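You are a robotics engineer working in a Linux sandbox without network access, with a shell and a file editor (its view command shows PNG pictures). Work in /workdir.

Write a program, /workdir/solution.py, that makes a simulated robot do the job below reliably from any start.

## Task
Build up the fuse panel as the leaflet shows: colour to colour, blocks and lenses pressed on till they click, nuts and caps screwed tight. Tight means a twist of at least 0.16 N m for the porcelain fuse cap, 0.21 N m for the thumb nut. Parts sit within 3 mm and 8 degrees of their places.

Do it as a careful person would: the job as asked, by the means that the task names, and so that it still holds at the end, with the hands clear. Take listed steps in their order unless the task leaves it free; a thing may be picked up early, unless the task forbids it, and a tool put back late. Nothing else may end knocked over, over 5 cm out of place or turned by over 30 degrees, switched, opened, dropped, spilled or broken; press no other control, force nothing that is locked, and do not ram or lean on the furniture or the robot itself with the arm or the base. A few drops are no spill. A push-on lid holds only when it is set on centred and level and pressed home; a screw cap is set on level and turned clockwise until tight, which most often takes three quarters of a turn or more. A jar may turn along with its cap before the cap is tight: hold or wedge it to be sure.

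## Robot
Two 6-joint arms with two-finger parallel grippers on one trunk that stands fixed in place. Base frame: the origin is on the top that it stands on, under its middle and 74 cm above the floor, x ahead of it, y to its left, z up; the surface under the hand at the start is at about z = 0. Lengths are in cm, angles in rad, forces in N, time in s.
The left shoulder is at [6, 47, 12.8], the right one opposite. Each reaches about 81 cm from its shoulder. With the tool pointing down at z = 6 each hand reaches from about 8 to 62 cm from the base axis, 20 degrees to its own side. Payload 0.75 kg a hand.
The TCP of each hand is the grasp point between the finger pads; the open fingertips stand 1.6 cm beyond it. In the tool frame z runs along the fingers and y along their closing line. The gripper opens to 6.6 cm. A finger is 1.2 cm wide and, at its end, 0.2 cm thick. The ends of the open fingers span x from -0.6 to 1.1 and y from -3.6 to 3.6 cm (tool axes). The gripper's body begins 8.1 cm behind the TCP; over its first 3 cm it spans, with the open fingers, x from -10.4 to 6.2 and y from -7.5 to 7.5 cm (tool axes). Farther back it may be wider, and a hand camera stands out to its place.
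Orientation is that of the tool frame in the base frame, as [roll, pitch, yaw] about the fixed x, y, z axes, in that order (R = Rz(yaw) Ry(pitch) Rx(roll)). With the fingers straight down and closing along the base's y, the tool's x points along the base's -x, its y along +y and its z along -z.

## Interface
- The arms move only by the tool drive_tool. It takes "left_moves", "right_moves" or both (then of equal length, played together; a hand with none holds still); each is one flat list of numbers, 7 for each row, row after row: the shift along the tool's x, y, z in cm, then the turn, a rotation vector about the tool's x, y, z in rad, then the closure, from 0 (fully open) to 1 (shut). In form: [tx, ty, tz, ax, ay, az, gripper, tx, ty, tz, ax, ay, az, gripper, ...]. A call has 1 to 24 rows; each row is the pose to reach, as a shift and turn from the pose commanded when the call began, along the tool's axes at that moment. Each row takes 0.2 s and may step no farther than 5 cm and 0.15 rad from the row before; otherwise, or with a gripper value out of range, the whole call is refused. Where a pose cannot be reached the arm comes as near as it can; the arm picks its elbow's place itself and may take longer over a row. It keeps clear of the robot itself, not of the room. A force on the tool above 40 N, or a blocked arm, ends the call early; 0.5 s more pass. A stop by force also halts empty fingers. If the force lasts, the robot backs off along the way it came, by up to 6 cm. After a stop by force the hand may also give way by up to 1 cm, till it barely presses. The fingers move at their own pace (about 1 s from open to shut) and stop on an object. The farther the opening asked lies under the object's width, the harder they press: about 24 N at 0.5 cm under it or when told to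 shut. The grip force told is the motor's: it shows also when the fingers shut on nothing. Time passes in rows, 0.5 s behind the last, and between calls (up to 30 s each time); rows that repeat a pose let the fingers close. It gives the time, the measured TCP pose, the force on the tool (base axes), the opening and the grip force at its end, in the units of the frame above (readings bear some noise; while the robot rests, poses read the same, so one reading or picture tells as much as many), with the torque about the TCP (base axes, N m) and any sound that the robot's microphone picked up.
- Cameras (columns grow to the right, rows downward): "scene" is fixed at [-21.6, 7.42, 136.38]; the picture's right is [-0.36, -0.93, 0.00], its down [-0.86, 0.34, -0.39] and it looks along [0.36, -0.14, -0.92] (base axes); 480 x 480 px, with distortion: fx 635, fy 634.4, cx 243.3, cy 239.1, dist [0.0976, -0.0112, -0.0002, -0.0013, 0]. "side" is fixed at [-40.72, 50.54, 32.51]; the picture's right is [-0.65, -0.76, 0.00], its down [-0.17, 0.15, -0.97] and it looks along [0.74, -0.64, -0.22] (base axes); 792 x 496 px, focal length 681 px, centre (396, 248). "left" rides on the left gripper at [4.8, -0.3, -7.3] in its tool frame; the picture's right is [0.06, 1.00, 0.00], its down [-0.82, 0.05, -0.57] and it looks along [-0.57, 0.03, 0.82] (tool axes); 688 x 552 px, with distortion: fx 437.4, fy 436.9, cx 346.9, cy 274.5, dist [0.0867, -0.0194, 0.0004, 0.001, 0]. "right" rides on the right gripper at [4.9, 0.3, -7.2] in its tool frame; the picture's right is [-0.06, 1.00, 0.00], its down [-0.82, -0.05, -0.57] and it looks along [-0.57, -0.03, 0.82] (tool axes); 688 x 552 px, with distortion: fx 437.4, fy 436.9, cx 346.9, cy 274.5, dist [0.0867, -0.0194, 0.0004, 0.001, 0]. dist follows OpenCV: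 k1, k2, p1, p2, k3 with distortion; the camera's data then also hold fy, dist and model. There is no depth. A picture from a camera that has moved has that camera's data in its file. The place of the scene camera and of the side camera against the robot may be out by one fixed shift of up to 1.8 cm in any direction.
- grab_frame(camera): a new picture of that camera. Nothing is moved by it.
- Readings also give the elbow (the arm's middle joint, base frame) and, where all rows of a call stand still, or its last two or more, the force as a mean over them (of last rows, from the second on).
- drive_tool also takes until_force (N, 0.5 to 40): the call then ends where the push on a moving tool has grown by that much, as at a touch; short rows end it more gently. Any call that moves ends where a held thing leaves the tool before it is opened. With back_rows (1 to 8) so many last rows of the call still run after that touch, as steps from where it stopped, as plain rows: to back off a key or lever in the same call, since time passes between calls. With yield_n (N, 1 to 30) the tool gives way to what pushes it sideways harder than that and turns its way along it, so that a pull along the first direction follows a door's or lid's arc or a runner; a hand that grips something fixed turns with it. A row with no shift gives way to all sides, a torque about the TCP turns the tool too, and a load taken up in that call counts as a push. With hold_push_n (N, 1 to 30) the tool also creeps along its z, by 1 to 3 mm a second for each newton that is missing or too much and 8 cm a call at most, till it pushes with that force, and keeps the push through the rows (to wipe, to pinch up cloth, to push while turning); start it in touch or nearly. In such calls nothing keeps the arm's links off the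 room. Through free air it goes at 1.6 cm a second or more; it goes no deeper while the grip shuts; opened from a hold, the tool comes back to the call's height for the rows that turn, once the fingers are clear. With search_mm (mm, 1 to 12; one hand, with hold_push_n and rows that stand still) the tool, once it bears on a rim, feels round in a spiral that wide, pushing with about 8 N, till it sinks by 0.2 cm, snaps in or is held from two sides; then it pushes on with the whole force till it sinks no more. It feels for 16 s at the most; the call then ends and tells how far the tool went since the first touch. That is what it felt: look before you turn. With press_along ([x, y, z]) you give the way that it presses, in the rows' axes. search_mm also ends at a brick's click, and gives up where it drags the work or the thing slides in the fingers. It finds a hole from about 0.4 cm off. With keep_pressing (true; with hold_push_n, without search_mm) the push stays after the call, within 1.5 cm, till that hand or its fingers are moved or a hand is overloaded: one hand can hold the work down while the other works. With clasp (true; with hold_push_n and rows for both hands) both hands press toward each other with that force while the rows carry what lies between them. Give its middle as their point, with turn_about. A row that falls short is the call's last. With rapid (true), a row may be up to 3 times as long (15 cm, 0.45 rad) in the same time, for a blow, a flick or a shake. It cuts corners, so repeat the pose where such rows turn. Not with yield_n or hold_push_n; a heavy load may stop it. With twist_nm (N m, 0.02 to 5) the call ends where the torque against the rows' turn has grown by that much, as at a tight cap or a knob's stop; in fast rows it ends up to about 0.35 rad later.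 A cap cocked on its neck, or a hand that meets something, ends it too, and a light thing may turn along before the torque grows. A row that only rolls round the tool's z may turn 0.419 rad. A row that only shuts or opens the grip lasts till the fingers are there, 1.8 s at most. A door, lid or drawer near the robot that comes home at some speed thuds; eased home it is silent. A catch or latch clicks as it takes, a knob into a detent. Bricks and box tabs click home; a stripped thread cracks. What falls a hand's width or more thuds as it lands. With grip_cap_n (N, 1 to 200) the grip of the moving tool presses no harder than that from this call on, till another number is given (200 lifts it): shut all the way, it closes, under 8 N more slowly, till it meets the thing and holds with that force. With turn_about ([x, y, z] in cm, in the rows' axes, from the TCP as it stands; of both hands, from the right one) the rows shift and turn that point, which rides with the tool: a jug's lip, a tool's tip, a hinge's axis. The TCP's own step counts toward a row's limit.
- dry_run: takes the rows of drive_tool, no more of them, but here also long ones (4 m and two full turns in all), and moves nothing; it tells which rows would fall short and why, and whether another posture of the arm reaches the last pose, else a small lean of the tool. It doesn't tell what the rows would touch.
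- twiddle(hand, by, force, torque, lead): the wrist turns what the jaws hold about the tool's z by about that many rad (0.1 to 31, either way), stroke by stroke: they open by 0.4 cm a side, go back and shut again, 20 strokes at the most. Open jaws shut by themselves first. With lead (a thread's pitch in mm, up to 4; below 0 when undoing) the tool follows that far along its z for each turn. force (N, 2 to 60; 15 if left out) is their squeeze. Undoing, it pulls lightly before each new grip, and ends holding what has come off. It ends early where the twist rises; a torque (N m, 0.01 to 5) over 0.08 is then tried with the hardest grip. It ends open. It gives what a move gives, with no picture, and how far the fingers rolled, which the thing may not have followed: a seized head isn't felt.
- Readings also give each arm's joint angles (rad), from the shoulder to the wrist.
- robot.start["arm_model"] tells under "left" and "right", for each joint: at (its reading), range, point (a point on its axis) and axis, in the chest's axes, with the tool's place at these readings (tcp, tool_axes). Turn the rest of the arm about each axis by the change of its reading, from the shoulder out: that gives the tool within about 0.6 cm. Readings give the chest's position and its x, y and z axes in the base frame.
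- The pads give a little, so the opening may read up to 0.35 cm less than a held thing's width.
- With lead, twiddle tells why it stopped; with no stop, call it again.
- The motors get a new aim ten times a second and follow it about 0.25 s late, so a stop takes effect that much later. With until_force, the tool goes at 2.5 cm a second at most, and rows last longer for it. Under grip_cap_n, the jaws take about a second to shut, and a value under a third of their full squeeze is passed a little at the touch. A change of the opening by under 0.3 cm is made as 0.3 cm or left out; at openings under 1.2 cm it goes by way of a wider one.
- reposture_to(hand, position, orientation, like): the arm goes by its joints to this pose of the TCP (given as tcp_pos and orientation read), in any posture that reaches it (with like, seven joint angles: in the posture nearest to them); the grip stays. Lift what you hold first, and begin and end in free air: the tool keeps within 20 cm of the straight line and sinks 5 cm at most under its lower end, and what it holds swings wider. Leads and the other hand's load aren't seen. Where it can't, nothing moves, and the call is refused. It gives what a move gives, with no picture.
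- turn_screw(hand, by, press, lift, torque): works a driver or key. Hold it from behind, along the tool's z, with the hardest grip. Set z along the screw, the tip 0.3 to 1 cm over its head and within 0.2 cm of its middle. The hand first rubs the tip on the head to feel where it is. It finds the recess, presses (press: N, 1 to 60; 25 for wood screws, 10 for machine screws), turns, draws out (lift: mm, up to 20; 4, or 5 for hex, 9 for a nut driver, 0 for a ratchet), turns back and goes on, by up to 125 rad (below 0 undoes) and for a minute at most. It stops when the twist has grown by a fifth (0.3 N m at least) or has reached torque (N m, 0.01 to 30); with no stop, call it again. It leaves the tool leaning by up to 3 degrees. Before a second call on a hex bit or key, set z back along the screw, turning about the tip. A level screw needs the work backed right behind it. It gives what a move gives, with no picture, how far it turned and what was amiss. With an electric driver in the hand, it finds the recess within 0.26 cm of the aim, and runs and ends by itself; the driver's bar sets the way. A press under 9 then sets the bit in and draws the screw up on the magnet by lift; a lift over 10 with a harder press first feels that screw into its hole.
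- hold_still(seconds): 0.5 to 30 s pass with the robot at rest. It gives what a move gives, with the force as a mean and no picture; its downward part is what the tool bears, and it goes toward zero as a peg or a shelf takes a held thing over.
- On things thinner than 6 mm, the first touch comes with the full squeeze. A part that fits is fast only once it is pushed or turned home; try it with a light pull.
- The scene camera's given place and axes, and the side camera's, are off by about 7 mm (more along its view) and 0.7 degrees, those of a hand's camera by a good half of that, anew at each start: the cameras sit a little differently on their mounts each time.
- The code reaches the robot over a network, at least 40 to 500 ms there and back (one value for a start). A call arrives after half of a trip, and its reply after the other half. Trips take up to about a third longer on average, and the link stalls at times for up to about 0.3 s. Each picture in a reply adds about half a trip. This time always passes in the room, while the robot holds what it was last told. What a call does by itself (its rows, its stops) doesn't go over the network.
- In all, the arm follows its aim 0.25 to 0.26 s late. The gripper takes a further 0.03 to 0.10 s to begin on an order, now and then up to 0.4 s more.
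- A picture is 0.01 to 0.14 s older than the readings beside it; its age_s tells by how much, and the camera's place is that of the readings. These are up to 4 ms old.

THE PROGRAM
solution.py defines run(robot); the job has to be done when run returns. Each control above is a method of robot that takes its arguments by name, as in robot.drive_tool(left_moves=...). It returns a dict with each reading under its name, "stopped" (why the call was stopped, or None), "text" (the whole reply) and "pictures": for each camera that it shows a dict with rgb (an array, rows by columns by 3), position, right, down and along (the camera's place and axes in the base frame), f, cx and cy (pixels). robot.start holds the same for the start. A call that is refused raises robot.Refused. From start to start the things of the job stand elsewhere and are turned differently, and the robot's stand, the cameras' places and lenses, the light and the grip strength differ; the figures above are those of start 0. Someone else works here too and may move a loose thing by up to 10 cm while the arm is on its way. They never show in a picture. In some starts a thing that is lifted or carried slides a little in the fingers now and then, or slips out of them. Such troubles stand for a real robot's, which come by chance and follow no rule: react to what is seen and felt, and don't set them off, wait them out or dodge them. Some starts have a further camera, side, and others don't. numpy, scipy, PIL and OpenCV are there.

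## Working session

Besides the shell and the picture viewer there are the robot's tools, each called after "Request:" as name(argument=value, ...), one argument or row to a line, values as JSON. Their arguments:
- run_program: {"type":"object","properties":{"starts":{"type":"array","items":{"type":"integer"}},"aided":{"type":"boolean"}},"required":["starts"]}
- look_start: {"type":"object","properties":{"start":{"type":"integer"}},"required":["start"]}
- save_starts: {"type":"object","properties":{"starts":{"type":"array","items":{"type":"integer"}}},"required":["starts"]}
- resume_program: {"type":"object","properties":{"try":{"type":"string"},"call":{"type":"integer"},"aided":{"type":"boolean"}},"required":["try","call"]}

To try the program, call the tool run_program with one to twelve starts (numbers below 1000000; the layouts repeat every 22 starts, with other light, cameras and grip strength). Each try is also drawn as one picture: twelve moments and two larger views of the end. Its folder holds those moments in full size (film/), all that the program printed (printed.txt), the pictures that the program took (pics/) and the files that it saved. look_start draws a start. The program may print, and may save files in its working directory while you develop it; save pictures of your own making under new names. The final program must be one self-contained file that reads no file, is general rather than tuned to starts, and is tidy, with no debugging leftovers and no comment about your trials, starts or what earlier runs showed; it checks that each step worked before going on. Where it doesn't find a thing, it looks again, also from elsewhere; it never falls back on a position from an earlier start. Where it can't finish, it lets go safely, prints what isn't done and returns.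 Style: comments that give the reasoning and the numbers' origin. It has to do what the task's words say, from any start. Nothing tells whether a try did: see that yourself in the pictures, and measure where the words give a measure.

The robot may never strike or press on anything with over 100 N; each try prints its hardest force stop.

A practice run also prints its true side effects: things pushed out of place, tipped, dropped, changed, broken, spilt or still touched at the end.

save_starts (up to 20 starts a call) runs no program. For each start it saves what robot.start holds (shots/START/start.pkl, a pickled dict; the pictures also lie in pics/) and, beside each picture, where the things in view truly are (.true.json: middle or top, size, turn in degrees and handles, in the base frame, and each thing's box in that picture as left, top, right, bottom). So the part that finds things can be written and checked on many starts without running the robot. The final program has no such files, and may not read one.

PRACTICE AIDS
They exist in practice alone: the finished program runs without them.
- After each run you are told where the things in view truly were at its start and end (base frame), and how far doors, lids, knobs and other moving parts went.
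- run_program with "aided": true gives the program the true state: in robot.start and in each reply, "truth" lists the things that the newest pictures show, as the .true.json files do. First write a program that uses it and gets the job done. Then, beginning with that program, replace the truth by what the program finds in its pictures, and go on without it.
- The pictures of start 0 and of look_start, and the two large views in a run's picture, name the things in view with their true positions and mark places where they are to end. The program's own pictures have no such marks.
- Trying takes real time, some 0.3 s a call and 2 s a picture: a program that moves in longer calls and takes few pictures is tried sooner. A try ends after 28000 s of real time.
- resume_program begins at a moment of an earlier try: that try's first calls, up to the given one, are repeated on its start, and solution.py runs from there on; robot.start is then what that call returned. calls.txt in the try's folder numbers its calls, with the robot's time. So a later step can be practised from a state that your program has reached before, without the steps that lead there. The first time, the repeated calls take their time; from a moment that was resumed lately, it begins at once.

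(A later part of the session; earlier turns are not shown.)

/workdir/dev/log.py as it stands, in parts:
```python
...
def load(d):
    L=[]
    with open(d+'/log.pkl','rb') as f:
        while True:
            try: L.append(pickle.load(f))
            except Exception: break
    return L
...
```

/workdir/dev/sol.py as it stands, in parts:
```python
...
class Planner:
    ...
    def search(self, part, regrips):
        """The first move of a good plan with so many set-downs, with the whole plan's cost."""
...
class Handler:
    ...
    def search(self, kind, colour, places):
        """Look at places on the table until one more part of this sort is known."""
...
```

```bash
cd /workdir; cat src/s0_about.py src/s2_models.py; cat dev/mk.sh dev/exp8.py dev/build.py dev/ed.py; ls runs | tail -30; ls states | tail -5; ls states | wc -l
```

```text
"""Builds up the fuse panel as its leaflet shows.

The order is the leaflet's: terminal blocks, gauge rings, cartridges, cover,
thumb nuts, lenses, fuse caps. Only the hands' cameras are used.

1. Both hands look over the table. Views of the panel from many postures
   calibrate each arm, whose readings are some degrees off.
2. Each part is looked at again just before it is picked. If it lies on its
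   side or out of the right hand's reach, it is first set down anew.
3. Over its place, part and panel are measured in one picture, so that the
   arm's remaining error cancels.
4. A part counts as built in when it was felt to be fast (a click, its depth,
   the twist) and is then seen to sit well. If not, the step is taken up again
   from what the camera shows.
"""


# ------------------------------------------------------------------ models
# A model is a list of convex shapes. Dimensions were measured by fitting
# these shapes to hand-camera pictures from many sides.

# layer: higher ones cover lower ones. foot: edges below this z lie in their
# own shadow and are not used. facing: a flat mark that shows to this side only.
# glossy: a flat face that may mirror a lamp.
Shape = namedtuple('Shape', 'points colour layer foot facing glossy',
                   defaults=(0, -99., None, False))


def lathe(profile, x=0., y=0., sides=32):
    """Points of a body of revolution with the given (radius, z) profile."""
    a = np.arange(sides) * 2 * np.pi / sides
    return np.concatenate([np.c_[x + r * np.cos(a), y + r * np.sin(a), np.full(sides, z)]
                           for r, z in profile])


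def box(x, y, size_x, size_y, bottom, top, rounding=0.):
    signs = np.array(list(product((-1, 1), repeat=3)))
    half = np.array([size_x, size_y, top - bottom]) / 2 - rounding
    corners = signs * half + [x, y, (bottom + top) / 2]
    if not rounding:
        return corners
    octant = [[np.cos(a) * np.cos(e), np.sin(a) * np.cos(e), np.sin(e)]
              for a in np.radians([0, 30, 60, 90]) for e in np.radians([0, 30, 60])] + [Z]
    return (corners[:, None] + rounding * signs[:, None] * np.array(octant)).reshape(-1, 3)


# The panel's frame: x along the board, y toward the sockets, z = 0 on the table.
BOARD = (26., 13.6, 1.4)
SOCKETS = {'green': (-6.5, 3.), 'red': (0., 3.), 'blue': (6.5, 3.)}
CLIPS = {'blue': (-10.8, 2.6), 'green': (10.8, 2.6)}
LAMPS = [(-6.5, -4.2), (0., -4.2), (6.5, -4.2)]
STUDS = [(-10.8, -4.2), (10.8, -4.2)]
POSTS = [(-10.8, 6.25), (10.8, 6.25)]
NECK_TOP, SPACER_TOP, BULB_TOP, STUD_TOP = 4.01, 3.95, 5.49, 5.96
PLATE, RIB_Y, RIB_TOP = .3, -1., 1.7        # the cover's thickness, and the rib that it is held by


def bare_panel():
    top = BOARD[2]
    shapes = [Shape(box(0, 0, 25.91, 13.55, 0, top, .08), 'board', 0, 1.)]
    for x, y in SOCKETS.values():
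        shapes += [Shape(box(x, y, 5.15, 5.15, top, 3.01, .2), 'white', 2, 2.5),
                   Shape(lathe([(1.65, 3.01), (1.65, 3.91), (1.55, NECK_TOP)], x, y), 'brass', 3),
                   Shape(lathe([(1.35, NECK_TOP)], x, y), 'any', 3)]
    for x, y in LAMPS:
        shapes += [Shape(lathe([(.71, top), (.71, 4.37)], x, y), 'black', 4),
                   Shape(lathe([(.54, 4.37), (.54, 5.16), (.38, BULB_TOP)], x, y), 'bulb', 4)]
    for colour, (x, y) in CLIPS.items():
        shapes.append(Shape(box(x, y, 1.43, 4.6, top, top), colour, 1))
        for end in (-1, 1):
            shapes += [Shape(box(x, y + end * 2.1, 2.2, 1.1, top, 2.), 'any', 2),
                       Shape(box(x, y + end * 2.51, 2.2, .28, 2., 2.), 'steel', 2.5)]
    for places, radius in ((STUDS, .8), (POSTS, .4)):
        for x, y in places:
            shapes += [Shape(lathe([(radius, top), (radius, SPACER_TOP)], x, y), 'any', 4),
                       Shape(lathe([(radius, SPACER_TOP)], x, y), 'steel', 4)]
    for x, y in STUDS:
        shapes.append(Shape(lathe([(.39, SPACER_TOP), (.39, 5.76), (.24, STUD_TOP)], x, y),
                            'steel', 4))
    return shapes


def disc(radius, z, colour, x=0., y=0., layer=0, side=1, glossy=False):
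    return Shape(lathe([(radius, z)], x, y), colour, layer, facing=side * Z, glossy=glossy)


@lru_cache(maxsize=None)
def part_model(kind, colour, lying=False):
    """A part's shapes, upright as it is built in, with z = 0 at its underside."""
    if kind == 'ring' and lying:        # the light falls on its wall, and its hole hardly shows
        return [Shape(lathe([(1.22, 0), (1.22, 1.78)]), colour),
                disc(1.22, 1.78, colour), disc(1.22, 0, colour, side=-1)]
    if kind == 'ring':
        return [Shape(lathe([(1.24, 0), (1.24, 1.78)]), 'dark ' + colour, foot=.5),
                disc(1.24, 1.78, colour, glossy=True), disc(.57, 1.58, 'black', layer=1),
                disc(1.24, 0, colour, side=-1), disc(.57, 0, 'black', layer=1, side=-1)]
    if kind == 'nut':
        return [Shape(lathe([(.85, 0), (.85, .5)]), 'brass', foot=.3),
                Shape(lathe([(1.46, .5), (1.46, 1.5)]), 'dark brass', foot=.3),
                disc(1.46, 1.5, 'brass', glossy=True), disc(.42, 1.5, 'dark brass'),
                disc(1.46, .5, 'brass', side=-1, glossy=True), disc(.45, 0, 'black', side=-1)]
    if kind == 'lens':
        return [Shape(lathe([(1.04, 0), (1.04, 1.66), (.84, 1.97), (.3, 2.1)]), 'orange'),
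                disc(.72, 0, 'any', side=-1)]
    if kind == 'block':
        return [Shape(box(0, 0, 1.485, 4.6, 0, 2.06, .1), colour)] + [
            disc(.26, 2.1, 'brass', y=y, layer=1) for y in (-1.45, -.48, .48, 1.45)]
    if kind == 'cartridge':
        body = [(.5, 0, 1.25, 'any'), (1.04, 1.25, 2.2, 'dark white'), (1.04, 2.2, 3.75, colour),
                (1.04, 3.75, 4.5, 'white'), (.9, 4.5, 4.8, 'steel')]
        return [Shape(lathe([(r, low), (r, high)]), coat, glossy=coat == 'steel')
                for r, low, high, coat in body] + [disc(.535, 4.8, colour)]
    if kind == 'cap':
        return [Shape(lathe([(1.97, 0), (1.97, 1.42)]), 'brass'), disc(1.75, 0, 'any', side=-1),
                Shape(lathe([(2.07, 1.42), (2.07, 5.3), (1.77, 5.8)]), 'white'),
                disc(1.77, 5.8, 'white'), disc(.66, 5.8, 'dark grey')]
    # The cover, in the frame of the panel that it fits.
    shapes = [Shape(box(0, 0, 26, 13.6, PLATE, PLATE), 'grey'),
              Shape(box(0, RIB_Y, 17.5, .8, PLATE, RIB_TOP), 'any', 2)]
    for name, (x, y) in SOCKETS.items():
        shapes += [Shape(lathe([(2.79, PLATE)], x, y + .03, 64), name, 1),
                   Shape(lathe([(2.4, PLATE)], x, y + .03, 64), 'any', 1)]
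    return shapes + [disc(radius, PLATE, 'table', x, y, 1)
                     for places, radius in ((LAMPS, .83), (STUDS, .47)) for x, y in places]


def placed(model, T, layer, floor):
    """What shows above a floor of a model that is moved into another model's frame."""
    shapes = [s._replace(points=apply(T, s.points), layer=layer + s.layer / 100, foot=floor + .1,
                         facing=None if s.facing is None else T[:3, :3] @ s.facing) for s in model]
    return [s._replace(points=np.maximum(s.points, [-99, -99, floor]))
            for s in shapes if s.points[:, 2].max() > floor + .05]


def muted(model):
    """Shapes that hide what lies behind them, but whose own edges are not used."""
    return [shape._replace(colour='any') for shape in model]


def panel_model(built):
    """The panel with the parts built in. Their edges are not used, as they sit with some play."""
    model = bare_panel()
    layer, floor = 4, NECK_TOP
    for cover in (part for part in built if part.kind == 'cover'):
        # Little of the panel itself shows now, so it is located by its cover.
        layer, floor = 9, cover.pose[2, 3] + PLATE
        plate = [s._replace(points=apply(cover.pose, s.points), layer=(5, 6, 9)[s.layer],
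                            colour='any' if s.colour == 'table' else s.colour)
                 for s in cover.model]
        standing = placed([shape for shape in model if shape.layer == 4], np.eye(4), layer, floor)
        model = muted(model + standing) + plate
    for part in built:
        if part.kind == 'block':
            model += muted(placed(part.model, part.pose, 2.7, 2.))
        elif part.kind != 'cover':
            model += muted(placed(part.model, part.pose, layer, floor))
    return model


def finger_shapes(width):
    """The edges of both fingers that the hand's camera sees, in the tool's frame."""
    blade = np.array([[.873, 0, 1.6], [.873, .132, 1.6], [-.13, 0, 1.586],
                      [-2.148, .565, -4], [1.585, 1.782, -2]])
    return [Shape((blade + [0, width / 2, 0]) * [1, side, 1], 'black', foot=-1.95)
            for side in (-1, 1)]


def finger_screens(width):
    """Hulls that cover all of the fingers and their carriages in the hand's picture."""
    blade = [[.873, 0, 1.6], [.873, .132, 1.6], [-.13, 0, 1.586],
             [-3.05, .82, -6.5], [1.98, 2.7, -4]]
    carriage = [[2.52, .6, -4.2], [2.52, 9, -4.2], [-3.05, 9, -6.5], [-3.05, .82, -6.5]]
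    return [(np.array(hull) + [0, width / 2, 0]) * [1, side, 1]
            for hull in (blade, carriage) for side in (-1, 1)]
cd /workdir/dev && python3 build.py log.py state.py "$@" && cd .. && python3 -c "import solution" && echo built
import traceback,re,os,glob,functools
np.set_printoptions(precision=2,suppress=True,linewidth=200)
B=None
def say(*a): B.robot.note(kind='say',text=' '.join(str(x) for x in a))
def extra(r): return ' | '.join(l for l in r['text'].split('\n') if 'out of reach' in l or not re.match(r'(clock|left|right|chest|stops so far)',l)).replace('(right hand): the ','').replace('stopped in row','STOP').replace('force on the tool changed by as much as was asked','force').split('; the commanded')[0]
def state(a):
    s=''
    if B.load is not None and B.load.grip.arm is a:
        p=inv(B.scene.panel)@a.tool@B.load.held.pose;s='part %s tilt %.1f'%(p[:3,3],np.degrees(np.arccos(min(p[2,2],1))))
    elif B.scene.panel is not None:
        p=inv(B.scene.panel)@a.tool;s='tips %s tilt %.1f'%(apply(p,TIP*Z),np.degrees(np.arccos(min(-p[2,2],1))))
    return '%s q6 %.3f F %s tw %.3f w %.2f/%.0f %s'%(s,a.joints[5],a.reply[a.hand+'_force'],a.twist,a.width,a.reply[a.hand+'_finger_force'],extra(a.reply))
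def hook(cls,name,after=None,before=None):
    f=getattr(cls,name)
    @functools.wraps(f)
    def g(s,*a,**k):
        if before: before(s,*a,**k)
        r=f(s,*a,**k)
        if after: after(s,r,*a,**k)
        return r
    setattr(cls,name,g)
VERB=[False]
for nm in ('slide','settle','press','set_opening'):
    hook(Arm,nm,lambda s,r,*a,nm=nm,**k:VERB[0] and say('  ',nm,*[('%.2f'%x) for x in a if np.isscalar(x)],k or '',state(s)))
hook(Builder,'turn_hand',lambda s,r,start,roll,speed,**k:k.get('twist_nm') and say('   stroke',state(s.arm)[:150],truth(JOB[0].kind,np.array(JOB[0].place))[0]))
JOB=[None];TW=[]
hook(Builder,'screw',None,lambda s,job,again:(JOB.__setitem__(0,job),verb(False)))
hook(Builder,'regrip',lambda s,r,*a:say('   hold',state(s.arm)))
hook(Builder,'fasten',lambda s,r,job,again=False:say(' fasten',job.kind,again,'->',r))
hook(Builder,'take_again',None,lambda s,job,part:(say(' take_again',job.kind),verb(True)))
hook(Builder,'salvage',lambda s,r,job:verb(False),lambda s,job:(say(' salvage',job.kind),verb(True)))
hook(Builder,'find_stray',lambda s,r,job:say(' stray',r and (str(r),apply(inv(s.scene.panel),r.waist),r.pose[:3,2],'%.2f'%r.score),'truth',truth(JOB[0].kind,np.zeros(2),16)))
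hook(Handler,'empty_hands',lambda s,r:say(' empty_hands'))
hook(Builder,'build',None,lambda s,job:JOB.__setitem__(0,job))
hook(Arm,'drive',lambda s,r,*a,**k:TW.append('%.2f'%s.twist+('!'+s.reply['heard'] if s.reply.get('heard') else '')))
hook(Builder,'tighten',lambda s,r,job,m:say('   tighten',r>m,'%.2f'%r,*TW,state(s.arm)),lambda s,job,m:TW.clear())
def verb(v): VERB[0]=v
hook(Builder,'install',lambda s,r,job:verb(False),lambda s,job:(dump(s,'install',job),verb(True)))
pd=lambda p:p and dict(p.__dict__)
hook(Handler,'inspect',lambda s,r,arm,part:say(' inspect',arm.hand,part,part.waist,'%.2f'%part.score,'->',r and (r.waist-part.waist,'%.2f up %.1f top %.1f'%(r.score,r.pose[2,2],r.top))),lambda s,arm,part:s.robot.note(kind='inspect',part=pd(part)))
hook(Handler,'choose',lambda s,r,k,c:say(' choose',r[0],'cost %.1f'%r[1].cost,r[1].grip.arm.hand,'tilt %.0f'%np.degrees(np.arccos(-r[1].grip.tool[2,2])),r[1].target and r[1].target.waist))
hook(Handler,'search',None,lambda s,k,c,p:say(' search',k,c,p[0]))
OLD={}
def refit0(s,view,behind='table'): OLD['h']=s.load.held;s.robot.note(kind='refit',held=pd(s.load.held),behind=behind,panel=s.scene.panel)
hook(Handler,'refit',lambda s,r,*a:say(' refit',r.pose[:3,3],difference(r.pose,OLD['h'].pose)[[0,2,4]]*[10,10,57],'%.2f w %.2f'%(r.score,s.load.grip.arm.width)),refit0)
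hook(Builder,'take_aim',lambda s,r:say(' aim',difference(s.scene.panel,OLD['p'])*[10,10,10,57,57,57],'%.2f %d'%(OLD['f'].quality,OLD['f'].count)),lambda s:OLD.update(p=level(s.scene.panel)))
_fit=fit
def fit(*a,**k): OLD['f']=_fit(*a,**k);return OLD['f']
def truth(kind,xy,far=3.2):
    T=B.arm.reply.get('truth') or [];tr=[t for t in T if t['name']=='fuse panel']
    if tr:
        TP=pose(rot_z(np.radians(tr[0]['yaw'])),[*tr[0]['centre'][:2],0])
        return [(apply(inv(TP),t['centre'])[:2]-xy,t['tilt'],t['foot_top_z']) for t in T if kind in t['name'] and norm(apply(inv(TP),t['centre'])[:2]-xy)<far],tr[0]['centre'][:2],tr[0]['yaw']
    return ('',)
_sip=seen_in_place
def seen_in_place(view,panel,job):
    r=_sip(view,panel,job)
    B.robot.note(kind='seated',job=tuple(job),panel=panel,built=[pd(p) for p in B.scene.built])
    say(' seated',job.kind,r.pose[:3,3]-[*job.place,SEATS[job.kind].home],'tilt %.1f q %.2f'%(np.degrees(np.arccos(min(r.pose[2,2],1))),r.score),sits_well(job,r),'truth',truth(job.kind,np.array(job.place)))
    return r
def trouble(s):
    if sys.exc_info()[1] is None and OLD.get('t'): say('TROUBLE',OLD.pop('t'));verb(False)
import sys
_ti=Trouble.__init__
def ti(s,m): _ti(s,m);B and (say('TROUBLE',m,[f.name for f in traceback.extract_stack()[-7:-1] if f.name!='g']),print('trouble:',m[:60]),verb(False))
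Trouble.__init__=ti
def dump(b,label,job=None):
    st=dump_state(b,label);st['job']=job and JOBS.index(job);st['label']=label
    st['load']=b.load and (pd(b.load.part),(b.load.grip.arm.hand,*b.load.grip[1:]),pd(b.load.held))
    os.makedirs('/workdir/states',exist_ok=True);r=max((a.reply for a in b.arms.values()),key=lambda r:r['clock'])
    pickle.dump(st,open('/workdir/states/%.1f_%.2f_%.2f.pkl'%(r['clock'],*r['right_tcp_pos'][:2]),'wb'))
    say('@@',label,job and job[:2],'call',b.robot.n,'t',r['clock'])
def resume(robot):
    r=robot.start;key=np.array([r['clock'],*r['right_tcp_pos'][:2]])
    f=min(glob.glob('/workdir/states/*.pkl'),key=lambda f:norm(np.array(os.path.basename(f)[:-4].split('_'),float)-key));st=pickle.load(open(f,'rb'))
    r['pictures']={h:dict(right=X,down=Y,along=Z,position=Z) for h in('left','right')}
    b=Builder(robot);load_state(b,st);print('resumed',os.path.basename(f),key)
    for a in b.arms.values(): a.take(r)
    if st['load']: p,g,h=st['load'];b.load=Load(mkpart(p),Grip(b.arms[g[0]],*g[1:]),mkpart(h))
    return b,st
def run(robot):
    global B
    robot=Logged(robot);first=0
    try:
        if robot.start['clock']>0:
            B,st=resume(robot);first=st['job'];B.robot.note(kind='state',label='resumed',state=st)
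            if st['label']=='install':
                JOB[0]=JOBS[first]
                try: B.install(JOBS[first]);B.find_seated(JOBS[first]);first+=1
                except Trouble: pass
        else:
            B=Builder(robot);B.survey()
            say('survey',[(len(a.sightings),round(a.fingers.quality,2)) for a in B.arms.values()],B.scene.panel[:3,3],' '.join('%s %.2f,'%(p,p.score) for p in B.scene.loose))
        for job in JOBS[first:][:globals().get('COUNT',99)]:
            dump(B,'job',job)
            try: B.build(job)
            except MISHAPS as e:
                print('FAILED',job,e);say('FAILED',job)
                break
        globals().get('AFTER',lambda:0)()
        B.stand_down();print('clock',B.arm.reply['clock'],'calls',robot.n)
    except Exception: print(traceback.format_exc()[-900:])

hook(Arm,'drive',lambda s,r,*a,**k:'out of reach' in s.reply['text'] and say('  GUARD',s.hand,s.read[:3,3],s.joints,re.search(r'out of reach.*?(\(.*\))',s.reply['text'])[1]))
hook(Handler,'pick',lambda s,r,part,grip:say(' picked',part,r))
import sys,glob,os
os.chdir('/workdir')
core=''.join(open(f).read() for f in sorted(glob.glob('src/s*.py')))
open('dev/sol.py','w').write(core)
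if len(sys.argv)>1:
    extra=''.join('\n\n'+open('dev/'+f).read() for f in sys.argv[1:] if f!='final')
    open('solution.py','w').write(core+extra)
def sub(path, old, new):
    path='/workdir/src/'+[f for f in __import__('os').listdir('/workdir/src') if f.startswith(path if path!='s9' else 's9_')][0]
    s=open(path).read()
    assert s.count(old)==1,(path,old[:60],s.count(old))
    open(path,'w').write(s.replace(old,new))
def between(path, a, b, new):
    path='/workdir/src/'+[f for f in __import__('os').listdir('/workdir/src') if f.startswith(path if path!='s9' else 's9_')][0]
    s=open(path).read();assert s.count(a)==1,(a,s.count(a));i=s.index(a);j=len(s) if b is None else s.index(b,i)
    open(path,'w').write(s[:i]+new+s[j:])
016_start11
016_start13
016_start16
016_start4
016_start6
016_start8
017_start44
017_start45
017_start46
017_start47
017_start49
017_start50
017_start51
017_start52
017_start54
017_start55
017_start58
017_start63
018_start70
018_start75
018_start78
018_start79
018_start80
018_start81
018_start82
018_start83
018_start84
018_start85
018_start86
018_start87
996.1_19.32_-18.57.pkl
996.1_37.81_-9.42.pkl
996.7_16.71_-7.13.pkl
997.1_12.87_0.44.pkl
997.7_31.76_-49.43.pkl
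2041
```

```bash
cd /workdir/dev; python3 says.py 018_start80 | head -120; cat says.py
```

```text
##### 018_start80
93 survey [(12, (0.88)), (12, (0.87))] [ 27.14 -15.55   0.  ] grey cover 0.89, orange lens 0.82, brass nut 0.93, orange lens 0.86, blue cartridge 0.86, orange lens 0.85, brass nut 0.97, green cartridge 0.82, blue ring 0.84, white cap 0.96, red cartridge 0.83, white cap 0.86, red ring 0.84, green ring 0.93, green block 0.95, blue block 0.97, white cap 0.81, green ring 0.69,
93 @@ job ('block', 'blue') call 93 t 163.0
93  choose blue block cost 4.6 right tilt 45 [ 32.5  -40.     1.03]
96  choose blue block cost 4.6 right tilt 45 [ 32.5  -40.     1.03]
98  choose blue block cost 4.6 right tilt 45 [ 32.5  -40.     1.03]
100  inspect right blue block [ 32.33 -40.84   0.74] 0.97 -> (array([ 0.06,  0.12, -0.16]), '0.96 up -0.0 top 4.9')
106  refit [-0.47  0.01  2.04] [-0.01  0.06 -0.36] 0.66 w 4.48
106  picked blue block True
109  refit [-0.47  0.01  2.04] [ 0.04 -0.01  0.03] 0.55 w 4.48
114  inspect right blue block [ 32.59 -40.01   1.03] 0.97 -> (array([ 0.05, -0.04, -0.1 ]), '0.93 up 1.0 top 4.9')
114  choose blue block cost 0.1 right tilt 0 None
116  inspect right blue block [ 32.64 -40.05   0.93] 0.93 -> (array([-0.04, -0.02,  0.08]), '0.89 up 1.0 top 6.9')
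122  refit [0.41 0.02 2.84] [-0.35  1.37  0.94] 0.56 w 1.38
122  picked blue block True
122 @@ install ('block', 'blue') call 122 t 237.3
124  refit [0.42 0.02 2.82] [ 0.11 -0.27 -0.15] 0.56 w 1.38
124  aim [-0.26 -0.16 -0.89  0.15  0.2   0.17] 0.85 388
125    slide 0.30 {'until_force': 12} part [-10.73   2.79   2.41] tilt 0.4 q6 1.054 F [-0.5, -1.3, -0.5] tw -0.035 w 1.38/32 
129    settle 0.05  part [-10.77   2.58   2.37] tilt 0.8 q6 1.047 F [0.9, 4.3, -0.1] tw -0.053 w 1.38/32 
130    slide 0.20 {'until_force': 8} part [-10.43   2.58   2.22] tilt 0.5 q6 1.051 F [-4.6, -6.4, -0.2] tw 0.029 w 1.38/32 STOP 3 force
131    press 9.00 {'search_mm': 4} part [-10.79   2.7    1.71] tilt 2.8 q6 1.047 F [-1.6, -0.4, 11.1] tw 0.105 w 1.38/32 the right tool went since the first touch: [-0.08, -0.23, -0.35]
133    press 10.00 1.20  part [-10.94   2.83   1.7 ] tilt 3.2 q6 1.049 F [0.4, -0.3, 11.9] tw 0.042 w 1.38/32 
134    press 13.00 1.20  part [-10.95   2.83   1.69] tilt 3.4 q6 1.049 F [-0.8, -1.7, 15.2] tw -0.004 w 1.38/32 
135    press 16.00 1.20  part [-10.95   2.83   1.69] tilt 3.9 q6 1.049 F [0.1, -2.0, 16.6] tw 0.071 w 1.38/32 
136    press 19.00 1.20  part [-10.97   2.84   1.68] tilt 4.5 q6 1.049 F [-1.5, -3.3, 19.6] tw 0.039 w 1.40/32 
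137    press 22.00 1.20  part [-10.98   2.85   1.67] tilt 4.8 q6 1.049 F [-1.4, -5.2, 23.7] tw 0.087 w 1.40/32 
138    press 25.00 1.20  part [-11.03   2.86   1.65] tilt 5.4 q6 1.049 F [-0.6, -4.6, 27.0] tw 0.083 w 1.40/32 
139    press 28.00 1.20  part [-11.03   2.86   1.65] tilt 5.8 q6 1.049 F [-1.3, -5.5, 29.6] tw 0.079 w 1.40/32 
140    press 30.00 1.20  part [-11.05   2.86   1.64] tilt 6.3 q6 1.047 F [-1.2, -4.4, 33.4] tw 0.124 w 1.40/32 
141    press 1.50 1.00  part [-10.9    2.79   1.64] tilt 3.0 q6 1.047 F [-3.3, -4.8, 0.9] tw 0.034 w 1.40/32 
142    set_opening 2.29  tips [-10.8    3.16   2.79] tilt 2.8 q6 1.047 F [-2.3, -3.3, 0.6] tw 0.056 w 2.30/0 
143    slide 0.30  tips [-10.71   3.08   6.39] tilt 1.9 q6 1.051 F [-0.5, -0.8, -2.5] tw -0.010 w 2.30/0 
143  fasten block False -> False
145  seated block [0.   0.12 0.57] tilt 3.9 q 0.70 False truth ('',)
148  seated block [-0.    0.25  0.37] tilt 2.1 q 0.62 True truth ('',)
148 TROUBLE the blue block is not home in its place ['_run_module_as_main', '_run_code', '<module>', 'run', 'build']
148  empty_hands
153  seated block [0.02 0.26 0.39] tilt 2.0 q 0.63 True truth ('',)
153  take_again block
155    slide 0.50 {'until_force': 14} tips [-10.85   2.27   4.09] tilt 0.2 q6 -2.068 F [-0.8, -1.5, 0.6] tw 0.107 w 2.60/0 
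156    slide 0.25 {'until_force': 14} tips [-10.69   2.25   2.9 ] tilt 0.5 q6 -2.063 F [-0.9, -0.9, 0.4] tw 0.045 w 2.60/0 
156    settle 0.12 3.00  tips [-10.69   2.25   2.9 ] tilt 0.5 q6 -2.063 F [-0.9, -0.9, 0.4] tw 0.045 w 2.60/0 
157    set_opening 0.00  tips [-10.73   2.2    2.91] tilt 0.4 q6 -2.065 F [-0.9, -2.2, 1.0] tw -0.020 w 1.40/32 
158    press 10.00 1.20  part [-10.9    2.64   1.82] tilt 0.4 q6 -2.066 F [-2.7, -4.6, 14.5] tw -0.029 w 1.38/32 
159    press 13.00 1.20  part [-10.91   2.65   1.82] tilt 0.6 q6 -2.068 F [-2.0, -1.4, 14.5] tw -0.012 w 1.38/32 
160    press 16.00 1.20  part [-10.93   2.65   1.8 ] tilt 1.3 q6 -2.068 F [-2.8, -1.5, 17.9] tw -0.041 w 1.38/32 
161    press 19.00 1.20  part [-10.95   2.65   1.8 ] tilt 1.7 q6 -2.068 F [-2.7, -2.9, 20.1] tw -0.138 w 1.38/32 
162    press 22.00 1.20  part [-10.97   2.66   1.78] tilt 2.3 q6 -2.068 F [-1.0, -2.4, 23.6] tw -0.139 w 1.40/32 
163    press 25.00 1.20  part [-10.98   2.66   1.77] tilt 2.7 q6 -2.068 F [-2.9, -3.3, 26.9] tw -0.125 w 1.40/32 
164    press 28.00 1.20  part [-11.     2.67   1.76] tilt 3.3 q6 -2.068 F [-2.6, -2.9, 30.9] tw -0.089 w 1.40/33 
165    press 30.00 1.20  part [-11.     2.68   1.75] tilt 3.8 q6 -2.068 F [-2.1, -1.5, 33.8] tw -0.093 w 1.40/32 
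166    press 1.50 1.00  part [-10.91   2.68   1.77] tilt 0.5 q6 -2.066 F [-3.9, -5.2, 1.2] tw 0.041 w 1.38/32 
167    set_opening 2.29  tips [-10.88   2.26   2.64] tilt 0.1 q6 -2.066 F [-2.8, -3.8, 0.7] tw -0.054 w 2.28/0 
168    slide 0.30  tips [-10.66   2.25   6.38] tilt 1.3 q6 -2.066 F [-0.8, -1.0, -2.3] tw -0.029 w 2.28/0 
168  fasten block True -> True
170  seated block [-0.04  0.3   0.42] tilt 2.4 q 0.63 False truth ('',)
173  seated block [-0.03  0.15  0.56] tilt 3.9 q 0.69 False truth ('',)
173 TROUBLE the blue block is not home in its place ['_run_module_as_main', '_run_code', '<module>', 'run', 'build']
173  empty_hands
178  seated block [-0.04  0.29  0.42] tilt 1.9 q 0.60 False truth ('',)
181  seated block [-0.05  0.04  0.4 ] tilt 0.2 q 0.62 True truth ('',)
181  take_again block
182    settle 0.10 3.00  tips [-10.89   2.87   6.37] tilt 0.7 q6 1.072 F [3.1, 3.8, -0.7] tw 0.036 w 2.56/0 
183    slide 0.50 {'until_force': 14} tips [-10.82   2.8    4.42] tilt 0.1 q6 1.066 F [-1.2, -3.5, -0.5] tw 0.072 w 2.56/0 
184    slide 0.25 {'until_force': 14} tips [-10.93   2.97   3.16] tilt 0.4 q6 1.063 F [0.2, 0.4, 0.7] tw -0.019 w 2.56/0 
185    slide  tips [-10.8    2.95   3.07] tilt 0.3 q6 1.066 F [-0.7, -0.5, 0.2] tw 0.041 w 2.56/0 
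185    settle 0.12 3.00  tips [-10.8    2.95   3.07] tilt 0.3 q6 1.066 F [-0.7, -0.5, 0.2] tw 0.041 w 2.56/0 
186    set_opening 0.00  tips [-10.83   2.87   3.08] tilt 0.1 q6 1.065 F [-1.9, -2.7, 0.3] tw -0.065 w 1.38/32 
187    press 10.00 1.20  part [-10.86   2.6    1.9 ] tilt 0.3 q6 1.065 F [-1.9, -4.7, 12.8] tw 0.055 w 1.38/32 
188    press 13.00 1.20  part [-10.86   2.61   1.89] tilt 0.4 q6 1.063 F [-1.8, -4.7, 15.5] tw 0.026 w 1.38/32 
189    press 16.00 1.20  part [-10.87   2.61   1.88] tilt 0.4 q6 1.063 F [-3.7, -6.2, 17.8] tw 0.043 w 1.38/32 
190    press 19.00 1.20  part [-10.87   2.61   1.88] tilt 0.5 q6 1.061 F [-4.2, -7.8, 20.6] tw 0.039 w 1.40/33 
191    press 22.00 1.20  part [-10.89   2.61   1.86] tilt 1.0 q6 1.061 F [-4.4, -8.9, 24.2] tw 0.058 w 1.40/32 
192    press 25.00 1.20  part [-10.89   2.62   1.86] tilt 1.0 q6 1.061 F [-5.0, -10.0, 26.2] tw 0.083 w 1.40/32 
193    press 28.00 1.20  part [-10.9    2.62   1.77] tilt 1.2 q6 1.059 F [-6.8, -12.0, 28.6] tw 0.078 w 1.40/32 
194    press 30.00 1.20  part [-10.9    2.67   1.68] tilt 1.4 q6 1.059 F [-5.5, -12.7, 30.8] tw 0.044 w 1.40/32 
195    press 1.50 1.00  part [-10.84   2.66   1.71] tilt 0.4 q6 1.059 F [-3.8, -6.6, 0.2] tw 0.027 w 1.40/32 
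196    set_opening 2.29  tips [-10.82   2.94   2.84] tilt 0.2 q6 1.065 F [-2.8, -5.3, -0.1] tw 0.045 w 2.28/0 
197    slide 0.30  tips [-10.64   2.93   6.48] tilt 0.8 q6 1.072 F [-0.5, 0.4, -2.0] tw -0.027 w 2.28/0 
197  fasten block True -> True
199  seated block [-0.04  0.18  0.52] tilt 4.3 q 0.68 False truth ('',)
202  seated block [-0.04  0.28  0.41] tilt 2.0 q 0.63 False truth ('',)
202 TROUBLE the blue block is not home in its place ['_run_module_as_main', '_run_code', '<module>', 'run', 'build']
202  empty_hands
207  seated block [-0.03  0.29  0.42] tilt 2.4 q 0.61 False truth ('',)
210  seated block [-0.05  0.16  0.52] tilt 4.1 q 0.69 False truth ('',)
210  take_again block
212    slide 0.50 {'until_force': 14} tips [-11.01   3.08   4.59] tilt 0.5 q6 1.066 F [-0.6, -0.4, 0.8] tw 0.006 w 2.78/0 
213    slide 0.25 {'until_force': 14} tips [-10.58   2.86   3.04] tilt 0.3 q6 1.066 F [-2.0, -1.9, 1.8] tw -0.004 w 2.78/0 
214    settle 0.12 3.00  tips [-10.77   2.95   3.04] tilt 0.5 q6 1.066 F [0.1, 0.7, 1.2] tw 0.015 w 2.78/0 
215    set_opening 0.00  tips [-10.89   2.98   3.07] tilt 0.7 q6 1.066 F [0.8, 1.2, 0.6] tw -0.028 w 1.40/32 
216    press 10.00 1.20  part [-10.9    2.61   1.98] tilt 0.8 q6 1.065 F [-0.8, -3.2, 12.7] tw 0.027 w 1.40/33 
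217    press 13.00 1.20  part [-10.9    2.62   1.97] tilt 0.9 q6 1.065 F [-2.1, -4.1, 15.7] tw 0.052 w 1.40/32 
218    press 16.00 1.20  part [-10.9    2.62   1.97] tilt 1.0 q6 1.065 F [-3.0, -5.5, 17.2] tw 0.061 w 1.40/32 
219    press 19.00 1.20  part [-10.89   2.62   1.94] tilt 1.0 q6 1.065 F [-3.3, -7.6, 21.5] tw 0.062 w 1.40/32 
220    press 22.00 1.20  part [-10.89   2.63   1.93] tilt 1.1 q6 1.065 F [-4.1, -9.1, 23.0] tw 0.056 w 1.40/32 
221    press 25.00 1.20  part [-10.89   2.63   1.93] tilt 1.1 q6 1.065 F [-4.4, -11.8, 25.4] tw 0.073 w 1.40/32 
222    press 28.00 1.20  part [-10.9    2.64   1.9 ] tilt 1.2 q6 1.065 F [-5.6, -12.7, 29.3] tw 0.092 w 1.40/32 
223    press 30.00 1.20  part [-10.9    2.66   1.84] tilt 1.2 q6 1.065 F [-7.2, -15.7, 31.1] tw 0.106 w 1.40/32 
224    press 1.50 1.00  part [-10.74   2.57   1.89] tilt 0.7 q6 1.065 F [-2.7, -5.5, 0.2] tw 0.006 w 1.40/32 
225    set_opening 2.29  tips [-10.69   2.92   2.89] tilt 0.6 q6 1.065 F [-3.2, -4.8, 0.6] tw -0.007 w 2.28/0 
226    slide 0.30  tips [-10.56   2.78   6.62] tilt 0.5 q6 1.065 F [-0.9, -1.9, -2.5] tw 0.004 w 2.28/0 
226  fasten block True -> True
228  seated block [0.04 0.09 0.51] tilt 4.1 q 0.68 False truth ('',)
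231  seated block [0.05 0.21 0.4 ] tilt 2.2 q 0.65 True truth ('',)
231 TROUBLE the blue block is not home in its place ['_run_module_as_main', '_run_code', '<module>', 'run', 'build']
231  empty_hands
236  seated block [0.04 0.2  0.38] tilt 2.2 q 0.67 True truth ('',)
236 @@ job ('block', 'green') call 236 t 469.3
236  choose green block cost 8.7 right tilt 0 [ 30.   -37.5    0.74]
240  choose green block cost 8.7 right tilt 0 [ 30.   -37.5    0.74]
242  inspect right green block [ 26.44 -33.66   0.74] 0.95 -> (array([-0.  , -0.04, -0.04]), '0.99 up -0.0 top 2.7')
247  refit [0.24 1.04 1.24] [-0.14  0.35  1.39] 0.83 w 1.98
247  picked green block True
250  refit [0.24 1.04 1.25] [-0.01  0.04 -0.18] 0.81 w 1.98
255  inspect right green block [ 29.95 -37.49   0.74] 0.95 -> (array([-0.11,  0.11, -0.01]), '0.94 up -0.0 top 2.7')
255  choose green block cost 4.7 right tilt 35 [ 30.   -37.5    1.03]
258  choose green block cost 4.7 right tilt 35 [ 30.   -37.5    1.03]
260  inspect right green block [ 29.84 -37.38   0.74] 0.94 -> (array([ 0.01, -0.11, -0.06]), '0.98 up -0.0 top 2.7')
import sys,re;from log import load
for d in sys.argv[1:]:
    print('#####',d)
    for e in load('../runs/'+d):
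        if e['name']=='note' and e['kw'].get('kind')=='say': print(e['n'],re.sub(r'right joints allow[^]]*\]( \| )?|np.float64','',e['kw']['text']))Traceback (most recent call last):
  File "/workdir/dev/says.py", line 5, in <module>
    if e['name']=='note' and e['kw'].get('kind')=='say': print(e['n'],re.sub(r'right joints allow[^]]*\]( \| )?|np.float64','',e['kw']['text']))
                                                         ~~~~~^^^^^^^^^^^^^^^^^^^^^^^^^^^^^^^^^^^^^^^^^^^^^^^^^^^^^^^^^^^^^^^^^^^^^^^^^^^^^^^^^^
BrokenPipeError: [Errno 32] Broken pipe
```

```bash
cd /workdir; ls runs/018_start80 | head -30; cat runs/018_start80/printed.txt | head; sed -n 95,190p runs/018_start80/calls.txt | cut -c1-200; df -h /workdir | tail -1
```

```text
calls.txt
film
film.png
log.pkl
pics
printed.txt
solution.py
trouble: the blue block is not home in its place
trouble: the blue block is not home in its place
trouble: the blue block is not home in its place
trouble: the blue block is not home in its place
clock 2450.0 calls 1143
95 192.3 s drive_tool
96 192.4 s grab_frame
97 194.8 s drive_tool
98 195.0 s grab_frame
99 200.4 s drive_tool
100 200.5 s grab_frame
101 203.1 s drive_tool
102 204.8 s drive_tool
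103 206.0 s drive_tool
104 207.7 s drive_tool
105 209.5 s drive_tool
106 209.7 s grab_frame
107 214.4 s drive_tool
108 217.2 s drive_tool
109 217.4 s grab_frame
110 219.5 s drive_tool
111 221.2 s drive_tool
112 222.2 s drive_tool
113 224.0 s drive_tool
114 224.1 s grab_frame
115 229.1 s drive_tool
116 229.2 s grab_frame
117 231.7 s drive_tool
118 233.3 s drive_tool
119 234.5 s drive_tool
120 235.7 s drive_tool
121 237.3 s drive_tool
122 237.5 s grab_frame
123 241.6 s drive_tool
124 241.7 s grab_frame
125 245.8 s drive_tool
126 247.0 s drive_tool
127 248.2 s drive_tool
128 249.4 s drive_tool
129 250.6 s drive_tool
130 252.0 s drive_tool
131 269.8 s drive_tool
132 270.8 s drive_tool
133 272.6 s drive_tool
134 274.4 s drive_tool
135 276.2 s drive_tool
136 278.1 s drive_tool
137 279.9 s drive_tool
138 281.7 s drive_tool
139 283.6 s drive_tool
140 285.4 s drive_tool
141 287.0 s drive_tool
142 288.3 s drive_tool
143 290.3 s drive_tool
144 291.8 s drive_tool
145 291.9 s grab_frame
146 296.7 s drive_tool
147 299.3 s drive_tool
148 299.4 s grab_frame
149 304.7 s drive_tool
150 306.1 s drive_tool
151 306.2 s grab_frame
152 311.7 s drive_tool
153 311.8 s grab_frame
154 313.2 s drive_tool
155 315.6 s drive_tool
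156 317.4 s drive_tool
157 318.4 s drive_tool
158 320.2 s drive_tool
159 322.0 s drive_tool
160 323.9 s drive_tool
161 325.7 s drive_tool
162 327.5 s drive_tool
163 329.3 s drive_tool
164 331.1 s drive_tool
165 332.9 s drive_tool
166 334.6 s drive_tool
167 335.6 s drive_tool
168 337.6 s drive_tool
169 338.9 s drive_tool
170 339.0 s grab_frame
171 343.8 s drive_tool
172 346.4 s drive_tool
173 346.5 s grab_frame
174 349.7 s drive_tool
175 351.1 s drive_tool
176 351.3 s grab_frame
177 356.8 s drive_tool
178 356.9 s grab_frame
179 361.7 s drive_tool
180 364.3 s drive_tool
181 364.4 s grab_frame
182 366.1 s drive_tool
183 368.3 s drive_tool
184 370.1 s drive_tool
185 371.3 s drive_tool
186 372.5 s drive_tool
187 374.3 s drive_tool
188 376.1 s drive_tool
189 377.9 s drive_tool
190 379.8 s drive_tool
/dev/vda        252G  4.7G   77G   6% /
```

```bash
cd /workdir/dev; python3 says.py 018_start83 > /tmp/s83.txt; grep -n "TROUBLE" /tmp/s83.txt; n=$(grep -n "TROUBLE" /tmp/s83.txt | head -1 | cut -d: -f1); sed -n "$((n-24)),$((n+24))p" /tmp/s83.txt | cut -c1-190
```

```text
362:796 TROUBLE the orange lens is not home in its place ['_run_module_as_main', '_run_code', '<module>', 'run', 'build']
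765  choose orange lens cost 0.0 right tilt 0 None
767  inspect right orange lens [ 12.7  -27.53   1.  ] 0.87 -> (array([-0.07,  0.14,  0.02]), '0.85 up 1.0 top 0.0')
773  refit [0.44 0.03 2.2 ] [ 0.32 -0.26  1.23] 0.73 w 2.00
773  picked orange lens True
773 @@ install ('lens', 'orange') call 773 t 1836.6
775  refit [0.46 0.03 2.17] [ 0.19 -0.27 -0.09] 0.71 w 2.00
775  aim [-0.36 -0.44  0.27 -0.02  0.17 -0.1 ] 0.90 270
776    slide 0.30 {'until_force': 12} part [-0.01 -4.27  5.86] tilt 0.1 q6 0.031 F [-0.9, -2.1, 0.3] tw 0.016 w 2.00/31 
781    settle 0.05  part [ 0.01 -4.21  5.89] tilt 0.5 q6 0.045 F [-2.1, -3.4, -0.4] tw -0.016 w 2.00/31 
782    slide 0.20 {'until_force': 8} part [-0.14 -4.26  5.52] tilt 0.2 q6 0.037 F [-1.5, -1.5, -0.6] tw 0.020 w 2.00/31 STOP 3 force
783    press 9.00 {'search_mm': 4} part [-0.31 -3.96  4.7 ] tilt 1.8 q6 0.035 F [-0.3, -0.8, 0.9] tw -0.000 w 2.00/31 the right tool went since the first touch: [0.12, -0.07, -0.79] | STOP 5
784    press 10.00 1.20  part [-0.31 -3.96  4.7 ] tilt 2.0 q6 0.033 F [-3.0, -4.2, 11.0] tw -0.001 w 2.00/31 
785    press 13.00 1.20  part [-0.31 -3.96  4.69] tilt 2.0 q6 0.033 F [-3.6, -4.5, 14.0] tw -0.046 w 2.00/31 
786    press 16.00 1.20  part [-0.32 -3.95  4.69] tilt 2.1 q6 0.033 F [-4.3, -6.4, 18.0] tw -0.012 w 2.00/30 
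787    press 19.00 1.20  part [-0.41 -3.95  4.56] tilt 2.5 q6 0.033 F [-3.6, -5.3, 18.5] tw -0.027 w 2.00/30 
788    press 22.00 1.20  part [-0.57 -3.84  4.22] tilt 3.1 q6 0.033 F [-4.5, -5.9, 20.1] tw 0.004 w 1.98/31 
789    press 25.00 1.20  part [-0.73 -3.79  3.78] tilt 4.2 q6 0.035 F [-4.7, -4.9, 29.1] tw -0.133 w 1.81/31 
790    press 28.00 1.20  part [-0.74 -3.79  3.79] tilt 5.0 q6 0.035 F [-4.5, -2.4, 31.1] tw -0.182 w 1.80/31 
791    press 30.00 1.20  part [-0.72 -3.78  3.78] tilt 6.0 q6 0.035 F [-3.5, 0.1, 34.2] tw -0.171 w 1.80/31 
792    press 1.50 1.00  part [-0.7  -3.78  3.77] tilt 2.7 q6 0.035 F [-0.7, 0.8, -2.2] tw -0.039 w 1.79/31 
793    set_opening 3.48  tips [-1.09 -3.95  4.39] tilt 3.5 q6 0.035 F [-1.9, -1.4, 1.1] tw 0.046 w 3.46/0 
794    slide 0.30  tips [-0.82 -3.67  8.42] tilt 2.7 q6 0.038 F [1.3, 2.1, -0.7] tw -0.026 w 3.49/0 
794  fasten lens False -> False
796  seated lens [ 0.16 -0.05  0.14] tilt 0.5 q 0.81 True truth ('',)
796 TROUBLE the orange lens is not home in its place ['_run_module_as_main', '_run_code', '<module>', 'run', 'build']
796  empty_hands
801  seated lens [ 0.17 -0.05  0.15] tilt 0.7 q 0.80 True truth ('',)
801  take_again lens
803    slide  tips [-0.25 -3.75  8.5 ] tilt 0.3 q6 0.552 F [0.8, 0.7, 1.3] tw 0.022 w 3.49/0 
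804    settle 0.10 3.00  tips [-0.08 -3.95  8.49] tilt 0.4 q6 0.552 F [-0.4, -1.5, 0.1] tw -0.007 w 3.49/0 
805    slide 0.50 {'until_force': 14} tips [-0.28 -3.73  6.35] tilt 0.3 q6 0.559 F [0.9, 3.5, 0.6] tw -0.034 w 3.49/0 
806    slide 0.25 {'until_force': 14} tips [-0.01 -3.99  5.15] tilt 0.3 q6 0.550 F [-0.3, -2.0, -0.5] tw 0.016 w 3.49/0 
807    settle 0.12 3.00  tips [-0.19 -3.91  5.  ] tilt 0.4 q6 0.550 F [1.5, 2.7, 0.2] tw 0.014 w 3.49/0 
808    set_opening 0.00  tips [-0.1  -3.82  5.  ] tilt 0.4 q6 0.550 F [0.5, 1.0, 0.4] tw -0.005 w 1.97/31 
809    press 10.00 1.20  part [ 0.05 -4.12  4.61] tilt 0.7 q6 0.550 F [-2.0, -4.4, 10.5] tw -0.021 w 1.97/31 
810    press 13.00 1.20  part [ 0.05 -4.11  4.6 ] tilt 0.7 q6 0.550 F [-1.3, -4.7, 16.3] tw 0.043 w 1.97/31 
811    press 16.00 1.20  part [ 0.04 -4.11  4.59] tilt 0.7 q6 0.550 F [-1.9, -4.1, 17.1] tw 0.034 w 1.97/31 
812    press 19.00 1.20  part [ 0.07 -4.12  4.44] tilt 1.0 q6 0.550 F [-2.2, -5.4, 21.0] tw 0.016 w 1.97/32 heard: snap
813    press 1.50 1.00  part [ 0.09 -4.12  4.44] tilt 0.5 q6 0.550 F [0.1, -2.4, 0.6] tw 0.040 w 1.97/31 
814    set_opening 3.48  tips [-0.07 -3.82  4.79] tilt 0.5 q6 0.550 F [-0.5, -1.9, 0.1] tw 0.034 w 3.46/0 
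815    slide 0.30  tips [ 0.01 -3.9   8.8 ] tilt 0.3 q6 0.552 F [-0.1, -0.8, -2.2] tw 0.047 w 3.46/0 
815  fasten lens True -> True
817  seated lens [ 0.13 -0.03  0.02] tilt 0.2 q 0.81 True truth ('',)
817 @@ job ('lens', 'orange') call 817 t 1924.9
817  choose orange lens cost 0.0 right tilt 0 None
819  inspect right orange lens [ 47.76 -40.65   1.  ] 0.81 -> (array([0.1 , 0.  , 0.01]), '0.90 up 1.0 top 0.0')
820    slide  tips [27.06 20.38  3.84] tilt 0.3 q6 0.155 F [-2.2, -1.5, 0.9] tw 0.042 w 3.87/0 
821    settle 0.10 3.00  tips [27.03 20.56  3.82] tilt 0.4 q6 0.155 F [1.4, 0.5, 1.4] tw -0.045 w 3.87/0 
822    slide 0.50 {'until_force': 14} tips [26.9  20.52  1.75] tilt 0.3 q6 0.145 F [-1.3, 0.2, 0.1] tw -0.043 w 3.87/0 
```

```bash
cd /workdir/dev; cat > z9.py <<'E'
import sys,re,glob
from log import load
for d in sorted(glob.glob('../runs/01[78]_*')):
    L=[(e['n'],e['kw']['text']) for e in load(d) if e['name']=='note' and e['kw'].get('kind')=='say']
    for i,(n,t) in enumerate(L):
        if t.startswith("@@ install ('%s'"%sys.argv[1]):
            out=[]
            for m,u in L[i+1:]:
                if u.startswith('@@') or 'TROUBLE' in u: break
                if 'refit' in u: out.append('held '+re.search(r'\[.*?\]',u)[0]+' q'+u.split(']')[-1][:5])
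                if 'slide 0.20' in u: out.append('down '+re.search(r'part (\[.*?\])',u)[1]+(' STOP' if 'STOP' in u else ''))
                if 'search_mm' in u: out.append('SEARCH '+u.split('touch:')[-1][:24])
                if 'snap' in u and 'press' in u: out.append('snap@'+u.split()[1])
                if 'seated' in u: out.append('seen '+re.search(r'\[.*?\]',u)[0])
            print(d[-7:],' '.join(out))
E
python3 z9.py block
```

```text
Traceback (most recent call last):
  File "/workdir/dev/z9.py", line 4, in <module>
    L=[(e['n'],e['kw']['text']) for e in load(d) if e['name']=='note' and e['kw'].get('kind')=='say']
                                         ~~~~^^^
  File "/workdir/dev/log.py", line 19, in load
    with open(d+'/log.pkl','rb') as f:
         ~~~~^^^^^^^^^^^^^^^^^^^
FileNotFoundError: [Errno 2] No such file or directory: '../runs/017_start44/log.pkl'
```

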